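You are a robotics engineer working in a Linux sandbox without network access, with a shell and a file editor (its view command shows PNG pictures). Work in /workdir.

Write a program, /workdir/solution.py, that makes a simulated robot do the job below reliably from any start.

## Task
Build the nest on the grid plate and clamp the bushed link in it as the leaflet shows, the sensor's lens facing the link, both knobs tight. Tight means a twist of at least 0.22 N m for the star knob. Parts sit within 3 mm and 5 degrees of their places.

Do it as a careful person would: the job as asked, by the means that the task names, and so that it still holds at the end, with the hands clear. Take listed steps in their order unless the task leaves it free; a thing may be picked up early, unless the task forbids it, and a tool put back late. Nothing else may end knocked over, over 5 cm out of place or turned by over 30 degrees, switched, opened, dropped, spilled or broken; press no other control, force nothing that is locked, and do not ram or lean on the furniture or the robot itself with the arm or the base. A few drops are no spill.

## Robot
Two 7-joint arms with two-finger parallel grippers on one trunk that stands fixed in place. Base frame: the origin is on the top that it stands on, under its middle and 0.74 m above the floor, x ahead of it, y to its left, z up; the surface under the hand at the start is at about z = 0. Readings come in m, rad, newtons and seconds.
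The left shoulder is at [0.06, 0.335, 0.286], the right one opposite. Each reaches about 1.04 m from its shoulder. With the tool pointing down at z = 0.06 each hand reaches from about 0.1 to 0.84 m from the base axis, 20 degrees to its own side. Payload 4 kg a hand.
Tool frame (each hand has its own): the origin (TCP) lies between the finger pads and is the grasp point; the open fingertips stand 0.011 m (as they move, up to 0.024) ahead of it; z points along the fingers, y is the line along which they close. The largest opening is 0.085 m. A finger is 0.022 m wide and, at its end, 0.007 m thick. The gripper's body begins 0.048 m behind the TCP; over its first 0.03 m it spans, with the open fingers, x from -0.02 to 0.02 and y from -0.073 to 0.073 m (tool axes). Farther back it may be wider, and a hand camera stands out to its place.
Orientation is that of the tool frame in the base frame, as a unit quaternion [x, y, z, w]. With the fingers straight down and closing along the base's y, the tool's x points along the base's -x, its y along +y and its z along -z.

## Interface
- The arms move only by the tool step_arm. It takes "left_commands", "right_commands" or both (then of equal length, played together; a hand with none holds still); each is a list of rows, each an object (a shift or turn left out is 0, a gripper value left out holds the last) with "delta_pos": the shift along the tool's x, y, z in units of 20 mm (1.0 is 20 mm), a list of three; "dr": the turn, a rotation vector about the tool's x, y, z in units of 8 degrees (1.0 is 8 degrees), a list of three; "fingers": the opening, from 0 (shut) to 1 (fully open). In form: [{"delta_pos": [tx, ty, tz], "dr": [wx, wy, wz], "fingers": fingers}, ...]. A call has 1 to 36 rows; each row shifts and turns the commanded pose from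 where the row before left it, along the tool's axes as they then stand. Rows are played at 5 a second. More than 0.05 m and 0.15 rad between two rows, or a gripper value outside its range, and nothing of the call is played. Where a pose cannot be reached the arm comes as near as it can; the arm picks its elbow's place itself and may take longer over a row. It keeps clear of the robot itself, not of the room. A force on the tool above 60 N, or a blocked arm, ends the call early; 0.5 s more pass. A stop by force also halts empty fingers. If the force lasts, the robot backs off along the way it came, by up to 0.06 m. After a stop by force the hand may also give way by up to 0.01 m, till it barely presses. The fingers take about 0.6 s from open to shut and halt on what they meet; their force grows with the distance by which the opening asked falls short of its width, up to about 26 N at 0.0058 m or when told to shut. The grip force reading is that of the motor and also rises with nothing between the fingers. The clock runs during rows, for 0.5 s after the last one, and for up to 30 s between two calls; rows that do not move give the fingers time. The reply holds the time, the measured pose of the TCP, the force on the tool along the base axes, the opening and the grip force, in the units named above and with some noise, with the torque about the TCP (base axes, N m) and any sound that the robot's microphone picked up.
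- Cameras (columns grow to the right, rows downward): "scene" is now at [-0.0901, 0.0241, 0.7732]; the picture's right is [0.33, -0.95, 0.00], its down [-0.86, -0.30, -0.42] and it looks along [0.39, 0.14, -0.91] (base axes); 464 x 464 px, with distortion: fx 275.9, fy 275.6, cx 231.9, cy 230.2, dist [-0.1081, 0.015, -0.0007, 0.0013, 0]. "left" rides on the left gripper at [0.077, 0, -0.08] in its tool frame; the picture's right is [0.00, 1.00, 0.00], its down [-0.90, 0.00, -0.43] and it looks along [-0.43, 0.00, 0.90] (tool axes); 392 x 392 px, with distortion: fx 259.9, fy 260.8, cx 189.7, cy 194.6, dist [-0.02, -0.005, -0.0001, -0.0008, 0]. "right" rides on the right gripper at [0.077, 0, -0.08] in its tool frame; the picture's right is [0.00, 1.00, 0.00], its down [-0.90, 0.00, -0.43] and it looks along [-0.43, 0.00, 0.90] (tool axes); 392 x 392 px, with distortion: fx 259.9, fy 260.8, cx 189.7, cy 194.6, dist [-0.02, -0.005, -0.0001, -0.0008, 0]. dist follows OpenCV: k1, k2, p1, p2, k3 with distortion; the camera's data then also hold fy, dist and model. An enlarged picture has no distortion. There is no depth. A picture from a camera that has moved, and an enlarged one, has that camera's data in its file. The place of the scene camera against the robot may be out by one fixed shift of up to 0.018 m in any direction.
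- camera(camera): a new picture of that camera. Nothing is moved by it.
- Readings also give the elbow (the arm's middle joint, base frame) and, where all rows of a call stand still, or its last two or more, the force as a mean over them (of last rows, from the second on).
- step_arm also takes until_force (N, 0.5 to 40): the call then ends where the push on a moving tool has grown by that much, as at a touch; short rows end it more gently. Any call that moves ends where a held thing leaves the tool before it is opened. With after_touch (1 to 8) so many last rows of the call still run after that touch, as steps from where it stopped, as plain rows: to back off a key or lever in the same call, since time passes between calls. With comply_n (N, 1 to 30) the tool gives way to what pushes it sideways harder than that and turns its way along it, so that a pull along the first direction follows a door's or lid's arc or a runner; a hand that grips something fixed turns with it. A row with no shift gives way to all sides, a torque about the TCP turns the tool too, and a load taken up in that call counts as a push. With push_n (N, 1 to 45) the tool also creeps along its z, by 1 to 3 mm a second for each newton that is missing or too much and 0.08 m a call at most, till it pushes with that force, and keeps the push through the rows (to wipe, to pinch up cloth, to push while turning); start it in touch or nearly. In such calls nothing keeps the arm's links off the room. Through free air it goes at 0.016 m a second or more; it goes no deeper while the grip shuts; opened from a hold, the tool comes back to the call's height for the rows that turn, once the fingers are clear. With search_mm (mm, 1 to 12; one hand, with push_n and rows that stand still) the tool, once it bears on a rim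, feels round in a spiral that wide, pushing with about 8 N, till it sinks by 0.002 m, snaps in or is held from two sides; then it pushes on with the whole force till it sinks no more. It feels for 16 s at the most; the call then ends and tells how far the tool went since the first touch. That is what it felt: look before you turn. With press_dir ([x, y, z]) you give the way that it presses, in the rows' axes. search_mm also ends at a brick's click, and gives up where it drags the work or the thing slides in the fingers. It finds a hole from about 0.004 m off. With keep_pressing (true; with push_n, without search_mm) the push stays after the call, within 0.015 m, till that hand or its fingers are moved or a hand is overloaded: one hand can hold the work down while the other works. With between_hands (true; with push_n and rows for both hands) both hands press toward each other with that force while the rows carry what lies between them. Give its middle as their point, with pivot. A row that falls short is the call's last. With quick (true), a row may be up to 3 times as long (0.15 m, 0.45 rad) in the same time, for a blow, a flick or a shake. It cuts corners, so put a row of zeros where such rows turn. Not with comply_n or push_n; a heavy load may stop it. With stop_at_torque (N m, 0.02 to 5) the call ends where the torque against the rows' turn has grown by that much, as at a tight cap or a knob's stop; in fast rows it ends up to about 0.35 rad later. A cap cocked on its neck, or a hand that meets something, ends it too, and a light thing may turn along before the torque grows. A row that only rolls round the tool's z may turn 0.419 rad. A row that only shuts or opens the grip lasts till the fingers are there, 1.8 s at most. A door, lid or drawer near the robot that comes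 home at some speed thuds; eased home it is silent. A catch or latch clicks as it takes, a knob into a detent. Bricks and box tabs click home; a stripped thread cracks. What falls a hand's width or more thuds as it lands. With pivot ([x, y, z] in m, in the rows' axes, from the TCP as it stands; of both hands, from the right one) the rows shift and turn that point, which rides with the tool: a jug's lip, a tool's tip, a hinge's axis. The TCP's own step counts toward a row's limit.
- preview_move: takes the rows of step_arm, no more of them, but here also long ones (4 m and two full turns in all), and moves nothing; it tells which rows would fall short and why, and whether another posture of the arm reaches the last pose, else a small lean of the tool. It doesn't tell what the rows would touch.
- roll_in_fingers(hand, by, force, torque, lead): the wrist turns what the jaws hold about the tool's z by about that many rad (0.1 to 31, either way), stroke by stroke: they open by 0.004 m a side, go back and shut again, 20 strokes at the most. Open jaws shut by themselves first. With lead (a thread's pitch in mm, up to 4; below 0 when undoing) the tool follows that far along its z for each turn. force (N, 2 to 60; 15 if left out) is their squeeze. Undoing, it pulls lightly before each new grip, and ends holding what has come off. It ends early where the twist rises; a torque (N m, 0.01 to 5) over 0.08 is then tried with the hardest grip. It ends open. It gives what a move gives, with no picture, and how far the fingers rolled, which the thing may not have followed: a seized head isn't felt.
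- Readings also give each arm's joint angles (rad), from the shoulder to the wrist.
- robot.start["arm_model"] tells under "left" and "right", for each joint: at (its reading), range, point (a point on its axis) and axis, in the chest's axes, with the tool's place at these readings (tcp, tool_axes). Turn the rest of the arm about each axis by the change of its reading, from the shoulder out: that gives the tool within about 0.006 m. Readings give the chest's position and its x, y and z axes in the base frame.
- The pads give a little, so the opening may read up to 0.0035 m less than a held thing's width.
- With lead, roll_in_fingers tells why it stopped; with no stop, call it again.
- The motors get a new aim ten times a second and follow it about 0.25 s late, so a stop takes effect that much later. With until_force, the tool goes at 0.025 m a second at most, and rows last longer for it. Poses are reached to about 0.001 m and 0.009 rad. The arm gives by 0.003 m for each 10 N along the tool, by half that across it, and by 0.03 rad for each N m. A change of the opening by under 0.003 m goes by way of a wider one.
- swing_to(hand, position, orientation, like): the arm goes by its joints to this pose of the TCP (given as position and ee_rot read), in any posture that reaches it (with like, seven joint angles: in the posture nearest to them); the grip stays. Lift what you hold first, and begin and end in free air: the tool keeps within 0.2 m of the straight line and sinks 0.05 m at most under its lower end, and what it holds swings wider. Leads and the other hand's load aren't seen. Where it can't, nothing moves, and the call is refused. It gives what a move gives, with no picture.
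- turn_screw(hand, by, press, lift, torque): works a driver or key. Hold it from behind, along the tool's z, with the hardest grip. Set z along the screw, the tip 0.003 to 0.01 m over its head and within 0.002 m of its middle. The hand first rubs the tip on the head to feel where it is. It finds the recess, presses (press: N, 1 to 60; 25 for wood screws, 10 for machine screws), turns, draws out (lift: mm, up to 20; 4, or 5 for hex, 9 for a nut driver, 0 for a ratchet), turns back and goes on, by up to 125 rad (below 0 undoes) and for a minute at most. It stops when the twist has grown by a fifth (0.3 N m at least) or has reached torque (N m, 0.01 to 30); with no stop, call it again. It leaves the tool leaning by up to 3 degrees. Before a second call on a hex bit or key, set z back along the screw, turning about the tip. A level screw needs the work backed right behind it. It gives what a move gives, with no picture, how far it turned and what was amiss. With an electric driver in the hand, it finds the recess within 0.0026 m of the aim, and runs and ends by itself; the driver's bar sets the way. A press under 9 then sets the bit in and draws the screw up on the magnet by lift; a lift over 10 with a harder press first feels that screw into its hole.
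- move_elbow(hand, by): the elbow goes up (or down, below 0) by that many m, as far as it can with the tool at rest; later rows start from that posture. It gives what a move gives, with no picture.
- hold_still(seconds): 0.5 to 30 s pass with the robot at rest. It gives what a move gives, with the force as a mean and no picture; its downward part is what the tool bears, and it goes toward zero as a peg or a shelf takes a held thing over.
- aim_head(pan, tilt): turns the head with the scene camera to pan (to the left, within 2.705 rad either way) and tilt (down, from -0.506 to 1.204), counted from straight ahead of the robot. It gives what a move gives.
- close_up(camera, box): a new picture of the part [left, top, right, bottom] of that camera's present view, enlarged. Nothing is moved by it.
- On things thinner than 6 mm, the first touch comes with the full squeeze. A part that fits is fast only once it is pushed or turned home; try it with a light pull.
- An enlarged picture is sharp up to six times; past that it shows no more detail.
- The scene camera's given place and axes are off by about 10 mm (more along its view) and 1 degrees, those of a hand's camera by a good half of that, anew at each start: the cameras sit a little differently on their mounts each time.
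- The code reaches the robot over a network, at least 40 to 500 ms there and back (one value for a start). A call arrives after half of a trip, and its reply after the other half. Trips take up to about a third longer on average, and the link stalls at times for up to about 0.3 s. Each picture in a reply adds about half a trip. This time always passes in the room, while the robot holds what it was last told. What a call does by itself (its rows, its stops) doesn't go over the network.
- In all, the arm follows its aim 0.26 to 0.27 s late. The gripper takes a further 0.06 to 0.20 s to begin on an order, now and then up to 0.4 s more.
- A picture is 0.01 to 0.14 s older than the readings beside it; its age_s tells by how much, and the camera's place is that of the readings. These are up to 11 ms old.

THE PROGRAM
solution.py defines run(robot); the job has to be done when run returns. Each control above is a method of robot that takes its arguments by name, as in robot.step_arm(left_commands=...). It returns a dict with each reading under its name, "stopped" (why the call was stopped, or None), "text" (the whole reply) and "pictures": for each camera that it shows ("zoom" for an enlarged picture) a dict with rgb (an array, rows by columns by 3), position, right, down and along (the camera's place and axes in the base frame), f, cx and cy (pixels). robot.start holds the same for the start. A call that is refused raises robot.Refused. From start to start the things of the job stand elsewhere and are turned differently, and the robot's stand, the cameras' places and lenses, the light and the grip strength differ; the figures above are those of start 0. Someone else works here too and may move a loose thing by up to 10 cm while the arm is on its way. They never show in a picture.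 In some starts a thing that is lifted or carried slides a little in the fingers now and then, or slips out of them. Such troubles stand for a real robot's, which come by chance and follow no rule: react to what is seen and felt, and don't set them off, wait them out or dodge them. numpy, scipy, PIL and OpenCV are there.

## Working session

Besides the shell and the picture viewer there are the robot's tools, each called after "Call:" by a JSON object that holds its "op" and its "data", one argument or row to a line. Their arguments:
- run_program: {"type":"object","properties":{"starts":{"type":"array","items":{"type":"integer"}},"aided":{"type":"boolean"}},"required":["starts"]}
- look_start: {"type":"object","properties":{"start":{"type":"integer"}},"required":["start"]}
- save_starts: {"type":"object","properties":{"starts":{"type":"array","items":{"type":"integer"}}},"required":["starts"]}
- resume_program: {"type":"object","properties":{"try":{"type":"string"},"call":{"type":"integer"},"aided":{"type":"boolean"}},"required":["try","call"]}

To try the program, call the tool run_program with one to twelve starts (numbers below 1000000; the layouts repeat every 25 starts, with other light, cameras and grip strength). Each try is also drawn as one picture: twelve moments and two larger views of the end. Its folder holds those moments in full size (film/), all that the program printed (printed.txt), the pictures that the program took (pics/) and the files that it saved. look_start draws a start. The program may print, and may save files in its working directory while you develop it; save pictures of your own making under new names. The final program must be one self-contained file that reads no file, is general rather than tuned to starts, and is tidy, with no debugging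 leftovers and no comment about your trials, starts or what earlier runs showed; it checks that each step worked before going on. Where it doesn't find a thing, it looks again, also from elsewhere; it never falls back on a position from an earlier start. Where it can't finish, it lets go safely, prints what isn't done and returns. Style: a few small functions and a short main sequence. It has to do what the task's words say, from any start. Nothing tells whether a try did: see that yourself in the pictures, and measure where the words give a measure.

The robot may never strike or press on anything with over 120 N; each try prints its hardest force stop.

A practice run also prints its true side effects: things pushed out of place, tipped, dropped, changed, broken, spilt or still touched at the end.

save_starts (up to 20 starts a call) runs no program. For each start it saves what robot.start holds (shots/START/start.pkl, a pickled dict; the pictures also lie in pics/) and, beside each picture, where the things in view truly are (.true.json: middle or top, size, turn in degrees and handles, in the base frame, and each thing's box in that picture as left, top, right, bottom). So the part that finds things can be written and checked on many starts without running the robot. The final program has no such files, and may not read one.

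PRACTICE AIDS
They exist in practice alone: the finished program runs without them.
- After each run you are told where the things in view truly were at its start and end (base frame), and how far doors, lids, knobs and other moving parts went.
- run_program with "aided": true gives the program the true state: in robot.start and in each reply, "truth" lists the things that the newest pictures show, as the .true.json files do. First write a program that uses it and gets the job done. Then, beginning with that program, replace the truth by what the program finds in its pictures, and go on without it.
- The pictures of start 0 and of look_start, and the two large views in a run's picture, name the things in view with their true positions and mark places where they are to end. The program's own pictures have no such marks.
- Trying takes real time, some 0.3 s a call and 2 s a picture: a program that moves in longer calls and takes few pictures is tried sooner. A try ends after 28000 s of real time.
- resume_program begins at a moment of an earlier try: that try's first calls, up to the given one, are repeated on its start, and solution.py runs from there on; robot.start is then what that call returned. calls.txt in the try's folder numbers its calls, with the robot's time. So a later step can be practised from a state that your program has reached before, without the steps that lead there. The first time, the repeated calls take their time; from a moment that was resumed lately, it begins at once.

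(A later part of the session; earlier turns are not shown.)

```bash
cd /workdir && cat src/30_arm.py src/40_cell.py
```

```text
# ---------------------------------------------------------------- the gripper's bulk

FULL_OPENING = 85 * MM
DOWN = turn("y", 180)
CAMERA = shift(0.077, 0, -0.08) @ turn("y", -25.46) @ turn("z", 90)


def tip_ahead(opening):
    """How far the fingertips stand ahead of the TCP."""
    return np.sqrt(0.0575 ** 2 - (opening / 2 - 0.0055) ** 2) - 0.0328


def gripper_balls(opening):
    """Balls in the tool frame that cover the fingers, the linkage, the camera and the wrist."""
    face, tip = opening / 2 / MM, tip_ahead(opening) / MM
    skin = [(0, 0), (4, 0), (7.5, 0), (7.5, 4), (14, 7), (14, 14), (14, 22), (14, 30), (14, 38),
            (0, 6), (0, 14), (0, 25), (0, 38), (7, 12), (7, 25)]
    half = [(x, face + y, tip - z, 0) for y, z in skin for x in (-11, -5.5, 0, 5.5, 11)]
    for t in np.linspace(0, 1, 5):
        half += [(x, (face + 9) * (1 - t) + 13 * t, (tip - 44) * (1 - t) - 77 * t, 8) for x in (-13, 0, 13)]
        half += [(x, (face + 26) * (1 - t) + 64 * t, (tip - 51) * (1 - t) - 80 * t, 9) for x in (-6, 6)]
    half += [(0, face + 18, tip - 46, 9), (0, 14, -67, 21), (0, 26, -88, 23), (62, 30, -160, 28)]
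    body = [(82, 0, -97, 27), (55, 0, -110, 20), (-38, 0, -95, 25), (-38, 0, -115, 25), (62, 0, -160, 28)]
    body += [(0, 0, z, 43) for z in (-125, -155)] + [(0, 0, z, 52) for z in (-195, -235, -275, -310)]
    return np.array(half + [(x, -y, z, r) for x, y, z, r in half] + body) * MM


def fingers(tool, opening):
    """What hides things from the hand's own camera."""
    face, tip = opening / 2 / MM, tip_ahead(opening) / MM
    half = [(-12, 12, face - 0.3, face + 9, tip - 38, tip + 2), (-10, 10, face + 6, face + 16, tip - 40, tip - 4),
            (-21, 21, face + 2, face + 19, tip - 75, tip - 37), (-13, 13, face + 9, 77, -90, tip - 41)]
    boxes = half + [(a, b, -d, -c, e, f) for a, b, c, d, e, f in half] + [(-21, 21, -43, 43, -100, -47)]
    return Thing("fingers", tool, shape=Shape((), boxes))


def load_balls(thing, grip):
    """A held thing's bulk in the tool frame, given its pose in that frame."""
    points = place(grip, thing.shape.edges[::3, :3])
    return np.c_[points, np.zeros(len(points))]


# ---------------------------------------------------------------- an arm's geometry

class Linkage:
    """Forward and inverse kinematics of one arm, for many postures at once."""

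    def __init__(self, start, side):
        model = start["arm_model"][side]
        chest = shift(*start["chest position"])
        chest[:3, :3] = np.array(start["chest axes"]).T
        self.points = place(chest, np.array(model["point"]))
        self.axes = unit(np.array(model["axis"]) @ chest[:3, :3].T)
        self.rest = np.array(model["at"])
        self.low, self.high = np.array(model["range"]).T + np.array([[0.06], [-0.06]])
        tool = shift(*model["tcp"])
        tool[:3, :3] = Rotation.from_matrix(np.array(model["tool_axes"]).T).as_matrix()
        self.tool = chest @ tool
        self.screws = np.zeros((7, 4, 4))
        self.screws[:, :3, :3] = np.cross(np.eye(3), self.axes[:, None])
        self.screws[:, :3, 3] = np.cross(self.points, self.axes)

    def chain(self, joints):
        """Tool poses, joint points and joint axes."""
        angles = (joints - self.rest)[..., None, None]
        frames = np.eye(4) + np.sin(angles) * self.screws + (1 - np.cos(angles)) * (self.screws @ self.screws)
        for i in range(1, 7):
            frames[:, i] = frames[:, i - 1] @ frames[:, i]
        points = (frames[..., :3, :3] @ self.points[..., None])[..., 0] + frames[..., :3, 3]
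        return frames[:, 6] @ self.tool, points, (frames[..., :3, :3] @ self.axes[..., None])[..., 0]

    def elbow_up(self, goals):
        """Rough postures with the elbow high, facing the goals."""
        wrists = goals[:, :3, 3] - 0.31 * goals[:, :3, 2] - self.points[1]
        joints = np.tile([0, 0.5, 0, 1.6, 0, 1.0, 0], (len(goals), 1))
        joints[:, 0] = self.axes[0, 2] * np.arctan2(wrists[:, 1], wrists[:, 0])
        poses, _, axes = self.chain(joints)
        x, wanted = poses[:, :3, 0], goals[:, :3, 0]
        joints[:, 6] = np.arctan2(np.sum(np.cross(x, wanted) * axes[:, 6], 1), np.sum(x * wanted, 1))
        return joints

    def solve(self, goals, near=None):
        """Postures for the tool poses, and which of them get there."""
        goals = np.reshape(goals, (-1, 4, 4))
        joints = self.elbow_up(goals) if near is None else np.broadcast_to(near, (len(goals), 7)).copy()
        for round_ in range(16):
            poses, points, axes = self.chain(joints)
            left = goals[:, :3, :3] @ poses[:, :3, :3].transpose(0, 2, 1)
            twist = (left - left.transpose(0, 2, 1))[:, (2, 0, 1), (1, 2, 0)]
            twist /= np.sqrt(np.maximum(1 + np.trace(left, axis1=1, axis2=2), 1e-6))[:, None]
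            miss = np.hstack([goals[:, :3, 3] - poses[:, :3, 3], 0.3 * twist])
            slopes = np.concatenate([np.cross(axes, poses[:, None, :3, 3] - points), 0.3 * axes], -1)
            relax = -joints * (0, 0, 0.4, 0, 0.15, 0, 0) * (near is None and round_ < 11)
            rest = miss - np.einsum("kji,kj->ki", slopes, relax)
            pull = np.linalg.solve(slopes.transpose(0, 2, 1) @ slopes + 4e-4 * np.eye(6), rest[..., None])
            step = (slopes @ pull)[..., 0] + relax
            joints = joints + step / np.maximum(np.abs(step).max(1, keepdims=True) / 0.4, 1)
            joints[:, :6] = np.clip(joints[:, :6], self.low[:6], self.high[:6])
            if np.abs(step).max() < 1e-3:
                break
        if near is None:
            joints[:, 6] = (joints[:, 6] + np.pi) % (2 * np.pi) - np.pi
        return joints, (np.linalg.norm(miss, axis=1) < 1.5 * MM) & (np.abs(joints[:, 6]) < 2.85)

    def limb_balls(self, joints):
        """Balls along the upper arm and the forearm."""
        points = self.chain(joints)[1]
        t = np.linspace(0, 1, 8)[:, None]
        middles = np.concatenate([points[:, i, None] * (1 - t) + points[:, i + 2, None] * t for i in (1, 3)], 1)
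        return np.concatenate([middles, np.full(middles.shape[:2] + (1,), 0.058)], -1)


def strain(joints):
    """How awkward postures are: near a joint's end, near a straight joint, or twisted."""
    over = lambda values, limit, width: np.maximum(values - limit, 0) / width
    return (over(np.abs(joints[:, 6]), 1.9, 0.5) ** 2 + over(joints[:, 3], 2.3, 0.12) ** 2
            + over(-joints[:, 3], -0.8, 0.3) ** 2 + over(-joints[:, 5], -0.5, 0.2) ** 2
            + over(joints[:, 5], 1.8, 0.12) ** 2 + over(np.abs(joints[:, 4]), 0.8, 0.5) ** 2
            + over(np.abs(joints[:, 0]), 2.5, 0.3) ** 2)


def between(a, b, count):
    """Poses on the straight way from a to b, b included."""
    spin = twist_of(inverse(a) @ b)[3:]
    poses = np.array([a @ nudge([0, 0, 0, *(spin * t)]) for t in np.arange(1, count + 1) / count])
    poses[:, :3, 3] = np.linspace(a[:3, 3], b[:3, 3], count + 1)[1:]
    return poses


def paced(poses):
    """Resamples a dense way into rows that start and end softly."""
    steps = np.array([twist_of(inverse(a) @ b) for a, b in zip(poses, poses[1:])])
    effort = np.maximum(np.linalg.norm(steps[:, :3], axis=1) / 0.045, np.linalg.norm(steps[:, 3:], axis=1) / 0.14)
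    along = np.r_[0, np.cumsum(effort + 1e-6)]
    count = int(np.ceil(along[-1])) + 2
    shares = np.minimum(np.minimum(np.arange(1, count + 1), np.arange(count, 0, -1)) / 3, 1)
    marks = np.interp(np.cumsum(shares) / shares.sum() * along[-1], along, np.arange(len(poses)))
    index = np.minimum(marks.astype(int), len(steps) - 1)
    return [poses[i] @ nudge(steps[i] * (mark - i)) for i, mark in zip(index, marks)]


# ---------------------------------------------------------------- an arm's moves and looks

class Arm:
    def __init__(self, cell, side):
        self.cell, self.side = cell, side
        self.linkage = Linkage(cell.robot.start, side)
        self.mount, self.white = np.eye(4), np.full(3, 170.0)
        self.load = None            # the held thing,
        self.grip = None            # its pose in the tool frame
        self.hold = None            # and the way it was taken
        self.aim = self.pose        # the commanded pose, from which rows count
        self.rest = self.joints     # its posture while the other arm works
        self.parked = False
        self.failures = []          # tool poses at which something did not work

    def reading(self, name):
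        return np.array(self.cell.readings[f"{self.side}_{name}"])

    @property
    def pose(self):
        pose = shift(*self.reading("position"))
        pose[:3, :3] = Rotation.from_quat(self.reading("ee_rot")).as_matrix()
        return pose

    @property
    def joints(self):
        return self.reading("joint angles")

    @property
    def opening(self):
        return float(np.clip(self.reading("opening"), 0, FULL_OPENING))

    @property
    def other(self):
        return next(arm for arm in self.cell.arms if arm is not self)

    def balls(self):
        balls = gripper_balls(self.opening)
        return balls if self.load is None else np.vstack([balls, load_balls(self.load, self.grip)])

    def bulk(self, joints, balls=None):
        """Balls that cover the arm, its hand and its load in each of the postures."""
        hand = carried(self.balls() if balls is None else balls, self.linkage.chain(joints)[0])
        return np.concatenate([self.linkage.limb_balls(joints), hand], 1)

    def limbs(self):
        """The large balls of the arm as it stands."""
        balls = self.bulk(self.joints[None])[0]
        return balls[balls[:, 3] > 7 * MM] + (0, 0, 0, 5 * MM)

    def gaps(self, joints, balls=None, but=None):
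        """The gaps (postures, things) that the arm keeps from the things, itself and the other arm."""
        bulk = self.bulk(joints, balls)
        gaps = [clearance(bulk[:, 3:], [thing for thing in self.cell.obstacles() if thing not in (self.load, but)])]
        other = self.other.bulk(self.other.rest[None])
        large = bulk[:, bulk[0, :, 3] > 20 * MM]
        for a, b in ((bulk[:, :5], large[:, 16:]), (other[:, other[0, :, 3] > 20 * MM] + (0, 0, 0, 0.02), large)):
            spans = np.sqrt(sum((a[:, :, None, i] - b[:, None, :, i]) ** 2 for i in range(3)))
            gaps.append((spans - a[:, :, None, 3] - b[:, None, :, 3]).min((1, 2))[:, None])
        return np.hstack(gaps)

    def command(self, name, **arguments):
        """Any control but plain rows; after it, rows count from where the tool is."""
        reply = self.cell.call(name, hand=self.side, **arguments)
        self.aim, self.parked = self.pose, False
        return reply

    def play(self, poses, opening=None, rests=0, **options):
        """Leads the tool through the poses, a row each. Returns why it stopped early, if it did."""
        poses = list(poses)
        poses += [poses[-1] if poses else self.aim] * rests
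        self.parked, stopped = False, None
        for first in range(0, len(poses), 36):
            chunk = poses[first:first + 36]
            steps = [twist_of(inverse(a) @ b) for a, b in zip([self.aim] + chunk, chunk)]
            rows = [{"delta_pos": (step[:3] / 0.02).round(6).tolist(),
                     "dr": (step[3:] / np.radians(8)).round(6).tolist()} for step in steps]
            if opening is not None and first == 0:
                rows[0]["fingers"] = float(np.clip(opening / FULL_OPENING, 0, 1))
            stopped = self.cell.call("step_arm", **{f"{self.side}_commands": rows}, **options)["stopped"]
            astray = stopped or "push_n" in options or self.off(chunk[-1]) > 4 * MM
            self.aim = self.pose if astray else chunk[-1] @ nudge(0.25 * twist_of(inverse(chunk[-1]) @ self.pose))
            if self.load is not None and (self.opening < self.hold.width / 3 or "left the tool" in str(stopped)):
                part, self.load = self.load, None
                part.pose = self.pose @ self.grip
                self.cell.lose(part)
                raise Trouble(f"the {part.kind} slipped out of the fingers")
            if stopped:
                break
        return stopped

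    def glide(self, goal, step=0.02, **options):
        """Moves on a straight line and comes to rest."""
        way = twist_of(inverse(self.aim) @ goal)
        count = int(max(np.linalg.norm(way[:3]) / step, np.linalg.norm(way[3:]) / 0.06)) + 1
        return self.play(between(self.aim, goal, count), rests=2, **options)

    def off(self, goal):
        """How far the tool is from a pose, with its turn counted at a finger's length."""
        miss = twist_of(inverse(self.pose) @ goal)
        return max(np.linalg.norm(miss[:3]), 0.07 * np.linalg.norm(miss[3:]))

    def routes(self, joints):
        """Ways to a posture as lists of postures, the plainest first."""
        here = self.linkage.solve(self.pose, self.joints)[0][0]
        ends = np.array([here, joints])
        yield ends
        lifts = []
        for height in (0.11, 0.14, 0.18, 0.24, 0.32):
            poses = self.linkage.chain(ends)[0]
            poses[:, 2, 3] = np.maximum(poses[:, 2, 3], height)
            lifts.append(self.linkage.solve(poses, ends)[0])
            yield np.array([here, *lifts[-1], joints])
        for lifted in lifts[1:]:
            for shoulder, elbow in ((0.1, 1.9), (-0.15, 2.0)):
                tucked = lifted.copy()
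                tucked[:, 1:6] = shoulder, 0, elbow, 0, np.pi - shoulder - elbow
                yield np.array([here, lifted[0], tucked.mean(0), lifted[1], joints])
                yield np.array([here, lifted[0], *tucked, lifted[1], joints])
        chance = np.random.default_rng(0)
        for _ in range(40):
            share = chance.uniform(0, 1, 7)
            near = here * share + joints * (1 - share) + chance.normal(0, (0.3, 0.2, 0, 0.2, 0, 0.2, 0.6))
            detour = np.clip(near, self.linkage.low, self.linkage.high)
            lifted = lifts[chance.integers(3)]
            yield np.array([here, lifted[0], detour, lifted[1], joints])

    def route(self, joints):
        """The tool's way to a posture, clear of everything; None if there is none."""
        best, best_gap = None, 0.3
        for stops in self.routes(joints):
            dense = np.vstack([np.linspace(a, b, int(np.abs(b - a).max() / 0.03) + 2)
                               for a, b in zip(stops, stops[1:])])
            poses, gaps = self.linkage.chain(dense)[0], self.gaps(dense)
            wanted = 0.025
            for end in (0, -1):
                away = np.linalg.norm(poses[:, :3, 3] - poses[end, :3, 3], axis=1)
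                wanted = np.minimum(wanted, gaps[end] - 2 * MM + 0.25 * away[:, None])
            gap = 1 + np.min(gaps - wanted) / 0.025
            if gap >= 1:
                return poses
            if gap > best_gap and (gaps > np.minimum(gaps[0], 3 * MM) - MM).all():
                best, best_gap = poses, gap
        return best

    def travel(self, goal, joints=None, opening=None):
        """Goes to a pose by a free way and comes to rest there."""
        if joints is None:
            joints = self.linkage.solve(goal)[0][0]
        for _ in range(3):
            way = self.route(joints)
            if way is None:
                break
            stopped = self.play(paced(np.array([self.aim, *way[1:-1], goal])), opening, rests=2)
            elbows = self.linkage.chain(np.array([joints, self.joints]))[1][:, 3]
            if elbows[0, 2] - elbows[1, 2] > 0.03:
                self.command("move_elbow", by=float(elbows[0, 2] - elbows[1, 2]))
            if self.off(goal) < 8 * MM and not stopped:
                return
            note(f"The {self.side} arm fell short by {self.off(goal) / MM:.0f} mm: {stopped}")
        self.failures.append(goal)
        raise Trouble(f"the {self.side} arm found no way to {np.round(goal[:3, 3], 3)}")

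    def set_fingers(self, opening):
        self.play([], opening, rests=1)

    def park(self):
        """Draws the arm back to its own side, clear of the work."""
        if self.parked:
            return
        side = np.sign(self.linkage.points[0, 1])
        postures = np.array([[self.linkage.axes[0, 2] * side * np.radians(azimuth), 0, 0, 2.0, 0, 1.14, 0]
                             for azimuth in (80, 100, 60, 120, 40, 20, 0, -20, -40)])
        for joints in postures[self.gaps(postures).min(1) > 0.04]:
            if self.route(joints) is not None:
                self.travel(self.linkage.chain(joints[None])[0][0], joints)
                self.rest, self.parked = self.joints, True
                return
        raise Trouble(f"the {self.side} arm has no place to wait")

    def look(self, at=None, reach=None):
        """A picture from the hand's camera, enlarged to the given reach round a point."""
        lens = View(self.cell.robot.start["pictures"][self.side])
        lens.pose = self.pose @ CAMERA @ self.mount
        view = View(self.cell.picture(self.side, lens, at, reach))
        view.tool = view.given @ inverse(CAMERA)
        view.tool[:3, 3] = self.reading("position")
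        view.given = view.tool @ CAMERA
        view.pose = view.given @ self.mount
        view.white, view.hand = self.white, [fingers(view.tool, self.opening)]
        view.limbs = np.vstack([self.linkage.limb_balls(self.joints[None])[0, :12], self.other.limbs()])
        return view


# ---------------------------------------------------------------- the work cell

def note(text):
    print(text, flush=True)


class Cell:
    """The robot and what is known of its surroundings."""

    def __init__(self, robot):
        self.robot = robot
        self.readings = dict(robot.start)
        self.arms = [Arm(self, side) for side in ("left", "right")]
        self.mount, self.white = np.eye(4), np.full(3, 170.0)
        self.plate = None
        self.room = []          # the fixed things round the robot
        self.parts = []         # the loose things whose poses are known
        self.trails = []        # where things were last before they got lost
        self.fixtures = [Thing("slab", turn("y", 90)), Thing("pole", shift(z=0.1) @ turn("y", -16)),
                         Thing("mast", turn("z", np.degrees(self.readings["head pan, tilt"][0])))]
        self.fixtures += [Thing("shoulder", shift(*arm.linkage.points[0, :2])) for arm in self.arms]

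    def call(self, name, **arguments):
        try:
            reply = getattr(self.robot, name)(**arguments)
        except self.robot.Refused as refusal:
            raise Trouble(f"{name} was refused: {refusal}") from refusal
        self.readings.update(reply)
        return reply

    def obstacles(self):
        return self.fixtures + self.room + self.parts

    def of_kind(self, kind):
        return [part for part in self.parts if part.kind == kind]

    def missing(self):
        return [kind for kind in KINDS if len(self.of_kind(kind)) < KINDS[kind].count]

    def lose(self, part):
        self.parts.remove(part)
        self.trails.append(part.middle)

    def picture(self, camera, lens, at=None, reach=None):
        if at is None:
            return self.call("camera", camera=camera)["pictures"][camera]
        size = len(lens.rgb)
        half = np.clip(reach * lens.scale(at), size / 12, size / 2)
        u, v = np.clip(lens.project(np.array(at)), half, size - half)
        box = [float(edge) for edge in (u - half, v - half, u + half, v + half)]
        return self.call("close_up", camera=camera, box=box)["pictures"]["zoom"]

    def look(self, at=None, reach=None):
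        """A picture from the scene camera, enlarged to the given reach round a point."""
        lens = View(self.robot.start["pictures"]["scene"], self.mount)
        view = View(self.picture("scene", lens, at, reach), self.mount)
        view.white, view.limbs = self.white, np.vstack([arm.limbs() for arm in self.arms])
        return view
```

```bash
cd /workdir && cat src/50_room.py src/55_calib.py src/60_find.py
```

```text
# ---------------------------------------------------------------- finding the fixed things

def level_grid(middle, half, step, z):
    """A square of points at one height; the first index runs along x."""
    ticks = np.arange(-half, half + step / 2, step)
    x, y = np.meshgrid(middle[0] + ticks, middle[1] + ticks, indexing="ij")
    return np.stack([x, y, np.full(x.shape, z)], -1)


def find_plate(view, middle, half, yaws):
    """The plate's rough pose from the pattern of dark holes, and how clear that pattern is."""
    step = 2.5 * MM
    points = level_grid(middle, half + 0.14, step, PLATE_TOP)
    grey = np.log(sample(view.rgb, view.project(points)).mean(-1) + 10)
    around = np.min([np.roll(ndimage.gaussian_filter(grey, 1.2), (round(7 * np.cos(a)), round(7 * np.sin(a))), (0, 1))
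                     for a in np.arange(8) * np.pi / 4], 0)
    dark = np.clip(around - ndimage.gaussian_filter(grey, 1.2), 0, 0.4) * view.inside(view.project(points))
    dark = ndimage.gaussian_filter(ndimage.maximum_filter(dark, 2), 0.7) / 0.4
    rim, best = int(0.14 / step), (0, None)
    for yaw in yaws:
        offsets = np.round(place(turn("z", yaw), np.c_[HOLES, np.zeros(len(HOLES))] * MM) / step).astype(int)
        score = sum(dark[rim + i:i - rim, rim + j:j - rim] for i, j, _ in offsets) / len(HOLES)
        i, j = np.unravel_index(score.argmax(), score.shape)
        if score[i, j] > best[0]:
            best = score[i, j], shift(*points[rim + i, rim + j]) @ turn("z", yaw)
    return best[1], best[0]


def find_leaflet(view, plate):
    """The leaflet leans behind the plate, facing it; its pose is that of its lower edge."""
    foot = plate @ shift(0.22, 0, -PLATE_TOP)
    poses = [foot @ turn("z", yaw) @ turn("y", LEAFLET_LEAN) for yaw in range(-8, 9, 2)]
    pose = scan(SHAPES["leaflet"], poses, [view], lattice(0.13, 5 * MM), 5 * MM)[0][1]
    return fit(SHAPES["leaflet"], pose, [view], level(0.01, 0.03), 2 * COARSE)


def find_room(cell):
    """Finds the plate and its surroundings, roughly, before the cameras are calibrated."""
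    for view in (View(cell.robot.start["pictures"]["scene"]), None):
        if view is None:
            for arm in cell.arms:
                arm.park()
            view = cell.look()
        pose, clarity = find_plate(view, (0.3, 0.1), 0.4, range(-90, 90, 2))
        if clarity > 0.35:
            cell.plate = Thing("plate", fit(SHAPES["plate"], pose, [view], level(0.005, 0.03), 1.5 * COARSE)[0])
            map_room(cell, view, margin=0.02)
            return
    raise Trouble("the grid plate is not in sight")


def map_room(cell, view, margin=0.0):
    """Notes the plate with its studs, the leaflet and the wall behind it as obstacles."""
    plate = cell.plate.pose
    leaflet = find_leaflet(view, plate)[0] @ shift(-margin)
    wall = plate @ shift(local(plate, leaflet[:3, 3])[0] + LEAFLET_DEPTH)
    cell.room = [cell.plate, Thing("leaflet", leaflet), Thing("slab", wall)]
    cell.room += [Thing("stud", plate @ shift(x * MM, y * MM)) for x, y in STUDS]

# ---------------------------------------------------------------- calibration on the plate

def viewpoints(arm, target, yaws, tilts, distances, aside=0.0):
    """Tool poses that aim the camera at the target, with (yaw, tilt, distance) of each.

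    At yaw 0 the camera is on the side away from the shoulder; at tilt 25 it looks straight down.
    """
    outward = np.degrees(np.arctan2(*(target - arm.linkage.points[0])[1::-1]))
    choices = np.array([(yaw, tilt, distance) for yaw in yaws for tilt in tilts for distance in distances])
    poses = []
    for yaw, tilt, distance in choices:
        pose = turn("z", outward + 180 + yaw) @ DOWN @ turn("y", tilt)
        pose[:3, 3] = target - place(pose @ CAMERA, np.array([aside, -0.08 * distance, distance]))
        poses.append(pose)
    return np.array(poses), choices


def take_viewpoint(arm, poses, costs):
    """Goes to the cheapest of the poses that the arm can take with ease and room."""
    joints, reached = arm.linkage.solve(poses)
    costs = costs + strain(joints) + 0.3 * np.abs(joints - arm.joints).max(1) + failure_costs(arm, poses)
    balls = gripper_balls(FULL_OPENING)
    high = (carried(balls, poses) @ (0, 0, 1, -1)).min(1) > 0.08
    order = [i for i in np.argsort(costs) if reached[i] and high[i] and costs[i] < 25][:100]
    if order:
        for i in np.array(order)[arm.gaps(joints[order], balls).min(1) > 0.02][:3]:
            try:
                arm.other.park()
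                arm.travel(poses[i], joints[i])
                if arm.opening < 0.9 * FULL_OPENING:
                    arm.set_fingers(FULL_OPENING)
                return True
            except Trouble as trouble:
                note(f"Trying another viewpoint: {trouble}")
    return False


def failure_costs(arm, poses):
    """Costs that steer the arm away from tool poses like those that did not work."""
    costs = np.zeros(len(poses))
    for failure in arm.failures:
        turned = np.sum((poses[:, :3, :3] - failure[:3, :3]) ** 2, (1, 2)) / 2
        costs += 6 * np.exp(-np.sum((poses[:, :3, 3] - failure[:3, 3]) ** 2, 1) / 0.06 ** 2 - turned / 0.5 ** 2)
    return costs


def fit_mount(views, mount, plate, plate_spreads, reaches):
    """Fits the camera's mount and the plate's pose to the holes in all the views."""
    def poses_of(numbers):
        return plate @ nudge(numbers[6:]), [view.given @ mount @ nudge(numbers[:6]) for view in views]

    numbers, share = adjust(SHAPES["plate"], views, poses_of, [0.012] * 3 + [0.015] * 3 + plate_spreads, reaches)
    pose, cameras = poses_of(numbers)
    for view, camera in zip(views, cameras):
        view.pose = camera
    return mount @ nudge(numbers[:6]), pose, share


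CALIBRATION_VIEWS = [(-100, 20, 0.34, 0), (-105, -12, 0.22, 0.06), (0, 40, 0.25, -0.08), (0, 10, 0.2, 0.08),
                     (105, 0, 0.2, -0.06), (100, 30, 0.27, 0.08)]


def calibrate(arm, spread):
    """Looks at the plate from several sides to learn how the hand's camera sits."""
    cell, views = arm.cell, []
    arm.other.park()
    plate = cell.plate.pose
    sense = 1 if arm.joints[6] * arm.linkage.tool[2, 2] * arm.linkage.axes[6, 2] > 0 else -1
    for yaw, tilt, distance, aside in CALIBRATION_VIEWS:
        poses, choices = viewpoints(arm, plate[:3, 3], sense * yaw + np.arange(-60, 61, 15),
                                    tilt + np.arange(-30, 31, 10), [distance, distance + 0.05], aside)
        if not take_viewpoint(arm, poses, np.sum(((choices - (sense * yaw, tilt, distance)) / (20, 10, 0.05)) ** 2, 1)):
            continue
        view = arm.look()
        seen = sight_plate(cell, view)
        if seen is not None:
            views.append((view, seen))
            plate = seen if len(views) == 1 else plate
    if len(views) < 4:
        raise Trouble(f"the {arm.side} camera did not see the plate well")
    solve_mount(cell, arm, views, spread)


def solve_mount(cell, camera, sightings, spread):
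    """Finds the mount for which all sightings tell of one plate, then refines it on the edges."""
    holes = np.c_[GRID, np.zeros(len(GRID))] * MM
    plate_spreads = np.array([spread, spread, min(spread, MM), 0, 0, 2 * spread])
    spreads = np.r_[[0.012] * 3, [0.015] * 3, plate_spreads + 1e-6]

    def misses(numbers):
        mount, plate = nudge(numbers[:6]), cell.plate.pose @ nudge(numbers[6:])
        return np.concatenate([numbers / spreads] + [
            (view.project(place(plate, holes), view.given @ mount) - view.project(place(seen, holes))).ravel()
            for view, seen in sightings])

    numbers = least_squares(misses, np.zeros(12), loss="soft_l1", x_scale=spreads).x
    views = [view for view, _ in sightings]
    camera.mount, cell.plate.pose, share = fit_mount(
        views, nudge(numbers[:6]), cell.plate.pose @ nudge(numbers[6:]), list(plate_spreads), FINE)
    if share < 0.55:
        raise Trouble("a camera could not be calibrated")
    top = place(cell.plate.pose, lattice(0.09, 0.01))
    camera.white = np.median(np.vstack([sample(view.rgb, view.project(top[view.sees(top)])) for view in views]), 0)


def sight_plate(cell, view):
    """Where the view alone puts the plate; None if it does not show it clearly."""
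    plate = cell.plate.pose
    rough, clarity = find_plate(view, plate[:2, 3], 0.06, heading(plate) + np.arange(-4, 5))
    if clarity < 0.4:
        return None
    return fit(SHAPES["plate"], rough, [view], [0.005, 0.005, 0.012, 0.015, 0.015, 0.03], WIDE)[0]


def calibrate_scene(cell):
    view = cell.look(cell.plate.pose[:3, 3], 0.2)
    seen = sight_plate(cell, view)
    if seen is None:
        raise Trouble("the scene camera did not see the plate well")
    solve_mount(cell, cell, [(view, seen)], 0.0)


def get_bearings(cell):
    """Finds the plate and the room, and calibrates all three cameras on the plate."""
    left, right = cell.arms
    find_room(cell)
    calibrate(right, 0.03)
    right.park()
    calibrate_scene(cell)
    map_room(cell, cell.look())
    calibrate(left, MM)


# ---------------------------------------------------------------- recognising the loose things

WORK_AREA = np.array([[-0.38, -0.64], [0.39, 0.64]])       # in the plate's frame
SURE, LIKELY, FAINT = 0.6, 0.47, 0.36       # shares of an outline that a picture bears out

Reading = namedtuple("Reading", "share thing")


def ground(cell, points):
    """The height of what lies under each point: the bench, the plate, the board or the stand."""
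    heights = np.zeros(len(points))
    for thing in cell.obstacles():
        if thing.kind in ("plate", "board", "stand"):
            x, y, _ = local(thing.pose, points).T
            for x0, x1, y0, y1, _, top in thing.shape.boxes:
                over = (x > x0) & (x < x1) & (y > y0) & (y < y1)
                heights[over] = np.maximum(heights[over], thing.pose[2, 3] + top)
            if thing.kind == "stand":
                heights[np.hypot(np.abs(x) - 30 * MM, y) < 7.5 * MM] = 8 * MM
    return heights


def resting(kind, attitude):
    """The pose in which a thing so turned rests on the origin."""
    pose = attitude @ shift(z=-SHAPES[kind].middle[2])
    return shift(z=-place(pose, np.vstack([SHAPES[kind].edges[:, :3], [0, 0, 0]]))[:, 2].min()) @ pose


def bench_points(cell, step):
    """A grid of points on the ground all over the work area."""
    x, y = np.meshgrid(*[np.arange(low, high, step) for low, high in WORK_AREA.T], indexing="ij")
    points = place(cell.plate.pose, np.stack([x, y, 0 * x], -1))
    points[..., 2] = ground(cell, points.reshape(-1, 3)).reshape(x.shape)
    return points


def seeds(cell, view, kind):
    """Points on the ground behind which the view shows an unexplained patch of the kind's paint."""
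    step, tint, size = 3 * MM, KINDS[kind].tint, np.sort(SHAPES[kind].size)
    points = bench_points(cell, step)
    pixels = view.project(points)
    paint = sample(view.tints[tint], pixels) * view.inside(pixels)
    if kind == "pad":
        paint += 0.5 * sample(view.tints["pale"], pixels) * (ndimage.maximum_filter(paint, 5) > 0.5)
    painted = paint > 0.1
    spots = points[painted] + 3 * MM * UP
    view.things = cell.obstacles()
    open_ = view.sees(spots, 2.5 * MM)
    for thing, holes, radius in [(cell.plate, GRID, 12)] + [(board, BOARD_HOLES, 9) for board in cell.of_kind("board")]:
        spans = np.linalg.norm(local(thing.pose, spots)[:, None, :2] - np.array(holes) * MM, axis=-1)
        open_ &= (spans.min(1) > radius * MM) | (tint in ("yellow", "orange"))
    paint[painted] *= open_ & ((tint != "blue") | (spots[:, 2] < 4 * MM))
    blur = np.clip(0.3 * np.sqrt(size[1] * size[2]), 6 * MM, 0.02)
    paint = ndimage.gaussian_filter(paint, blur / step)
    peaks = (paint == ndimage.maximum_filter(paint, int(3 * blur / step))) & (paint > (0.6 if kind == "board" else 0.2))
    found = points[peaks][np.argsort(-paint[peaks])[:3 if size[2] > 0.2 else 6]]
    for stand in cell.of_kind("stand") if kind == "washer" else ():
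        bosses = place(stand.pose, np.array([(-30, 0, 14.5), (30, 0, 14.5)]) * MM)
        found = np.vstack([bosses[view.sees(bosses)], found])
    return found


def attitudes(kind, upright):
    """The ways a thing may be turned: upright, or any way that it can come to rest."""
    period, length = KINDS[kind].period, SHAPES[kind].size.max()
    step = np.clip(np.degrees(0.014 / length), 4, 15)
    level_ones = [turn("z", yaw) for yaw in np.arange(0, period or 1, step)]
    if upright:
        return level_ones
    if kind == "link":
        leans = [turn("y", a) @ turn("x", b) for a in (-14, 0, 14) for b in (-30, 0, 30, 165)]
    elif kind == "strap":
        leans = [turn("x", a) @ turn("y", b) for a in (0, 12, 25, 40) for b in (0, 45, 90, 135)]
    else:
        leans = [turn("y", a) @ turn("z", b) for a in range(18, 91 if kind == "washer" else 181, 18)
                 for b in {"sensor": (0, 30, 60), "knob": (0, 30)}.get(kind, [0])]
    return level_ones + [turn("z", yaw) @ pose for pose in leans for yaw in np.arange(0, 360, 1.2 * step)]


def in_sight(view, thing):
    """The share of a thing's outline that the view shows."""
    return view.sees(place(thing.pose, thing.shape.outline(local(thing.pose, view.eye))[:, :3])).mean()


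def filled(views, thing):
    """Whether enough of the thing's picture has its paint."""
    core, tint = place(thing.pose, thing.shape.core), KINDS[thing.kind].tint
    values = np.concatenate([sample(view.tints[tint], view.project(core))[view.sees(core)] for view in views])
    return values.sum() / (len(values) + 1) > (0.12 if tint in ("pale", "black") else 0.33)


def stands_out(view, thing):
    """Whether the thing's paint ends at its outline."""
    mask = np.zeros(view.rgb.shape[:2], np.uint8)
    pixels = view.project(place(thing.pose, thing.shape.edges[:, :3]))
    cv2.fillConvexPoly(mask, cv2.convexHull(pixels.round().astype(np.int32)), 1)
    away = cv2.distanceTransform(1 - mask, cv2.DIST_L2, 3) / view.scale(thing.middle)
    rim = view.tints[KINDS[thing.kind].tint][(away > 2 * MM) & (away < 7 * MM)]
    return rim.sum() < 0.25 * (len(rim) + 1)


def lens_turn(views, pose):
    """The quarter turn of a sensor's pose that puts its dark marks where the views show no yellow."""
    def darkness(quarter):
        turned = pose @ turn("z", quarter)
        points, normals = place(turned, SENSOR_MARKS[:, :3]), SENSOR_MARKS[:, 3:] @ turned[:3, :3].T
        values = np.concatenate([sample(view.tints["yellow"], view.project(points))[
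            view.sees(points) & (np.sum(unit(view.eye - points) * normals, 1) > 0.2)] for view in views])
        return (0.5 - values).sum() / (len(values) + 3) + 0.1 * (quarter == 0)

    return max((0, 90, 180, 270), key=darkness)


def refit(cell, thing, views, spread=4 * MM, reaches=COARSE):
    """Fits a thing to the views, from its present pose. Returns a reading of it as a new thing."""
    for view in views:
        view.things = [other for other in cell.obstacles() if other is not thing]
    swing = spread / thing.shape.radius
    spin = swing * bool(KINDS[thing.kind].period)
    spreads = level(spread, spin) if thing.upright else [spread] * 3 + [swing, swing, spin]
    pose, share = fit(thing.shape, thing.pose, views, spreads, reaches, axes=thing.pose)
    if thing.kind == "sensor" and (quarter := lens_turn(views, pose)):
        pose, share = fit(thing.shape, pose @ turn("z", quarter), views, spreads, FINE, axes=pose)
    seen = Thing(thing.kind, squared(thing.kind, pose), thing.upright)
    seen.sharpness = views[0].scale(seen.middle)
    return Reading(share, seen)


def embedded(cell, thing):
    """Whether the thing would be partly inside something else."""
    core = np.c_[place(thing.pose, thing.shape.core), np.zeros(len(thing.shape.core))]
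    near = [other for other in cell.obstacles() if np.linalg.norm(other.middle - thing.middle) < other.shape.radius + thing.shape.radius]
    return np.mean(clearance(core[:, None], near).min(1) < -MM) > 0.1


def guesses(cell, views, kind, seed, upright):
    """The likeliest poses for a thing on the first view's line of sight to the seed."""
    shape, tint = SHAPES[kind], KINDS[kind].tint
    sight = (views[0].eye - seed) / (views[0].eye - seed)[2]
    on_sight = lambda height: seed + sight * (height - seed[2])
    step = np.clip(0.05 * shape.size.max(), 2.5 * MM, 7 * MM)
    slides = lattice(max(0.016, (0.35 if upright else 0.45) * shape.size.max()), step)
    floors = [0.0] + [height for height in (3 * MM, 8 * MM, 14 * MM, 22 * MM, PLATE_TOP) if tint != "blue" and np.any(
        np.abs(ground(cell, on_sight(height + shape.middle[2]) + 0.7 * slides) - height) < MM)]
    if not upright and len(views) > 1:
        floors, slides = [max(seed[2] - 0.04, 0)], lattice(slides.max(), step, 0.04)
    elif not upright:
        floors = [floor for floor in floors if floor in (0, 22 * MM, PLATE_TOP)]
    around = np.vstack([on_sight(height) + 1.5 * slides[::7] * (1, 1, 0) for height in (0.005, 0.06)])
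    for view in views:
        view.things = [thing for thing in cell.obstacles() if thing.hides(around, view.eye, -4 * MM).any()]
    best, rests = [], [resting(kind, attitude) for attitude in attitudes(kind, upright)]
    for floor in floors:
        poses = [shift(*on_sight(floor + place(pose, shape.middle)[2])[:2], floor) @ pose for pose in rests]
        if slides[:, 2].any():
            poses = [shift(*seed[:2], floor) @ pose for pose in rests]
        found = [pose for merit, pose in scan(shape, poses, views, slides, step, tint)[:60] if merit > 0.35]
        best += found[:3] if upright else [pose for pose in found if not embedded(cell, Thing(kind, pose))][:6 * len(views)]
    return best + [pose @ turn("z", 180) for pose in best[:1] if kind == "link"]


def recognise(cell, views, kind, seed, upright):
    """The best reading of a patch in the first view as a thing of this kind, or None."""
    reaches = COARSE if upright and SHAPES[kind].radius < 0.05 else WIDE
    readings = [refit(cell, Thing(kind, pose, upright), views, 5 * MM, reaches)
                for pose in guesses(cell, views, kind, seed, upright)]
    return max((reading for reading in readings if plausible(cell, views, reading.thing)),
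               key=lambda reading: reading.share, default=None)


def plausible(cell, views, thing):
    """Whether the thing shows well enough, has its paint, has ground and is not inside something else."""
    if thing.upright and abs(ground(cell, thing.pose[None, :3, 3])[0] - thing.pose[2, 3]) > 1.5 * MM:
        return False
    shown = max(in_sight(view, thing) for view in views)
    return (shown > (0.4 if thing.kind == "board" else 0.55) and not embedded(cell, thing)
            and filled(views, thing) and (thing.kind != "stand" or stands_out(views[0], thing)))
```

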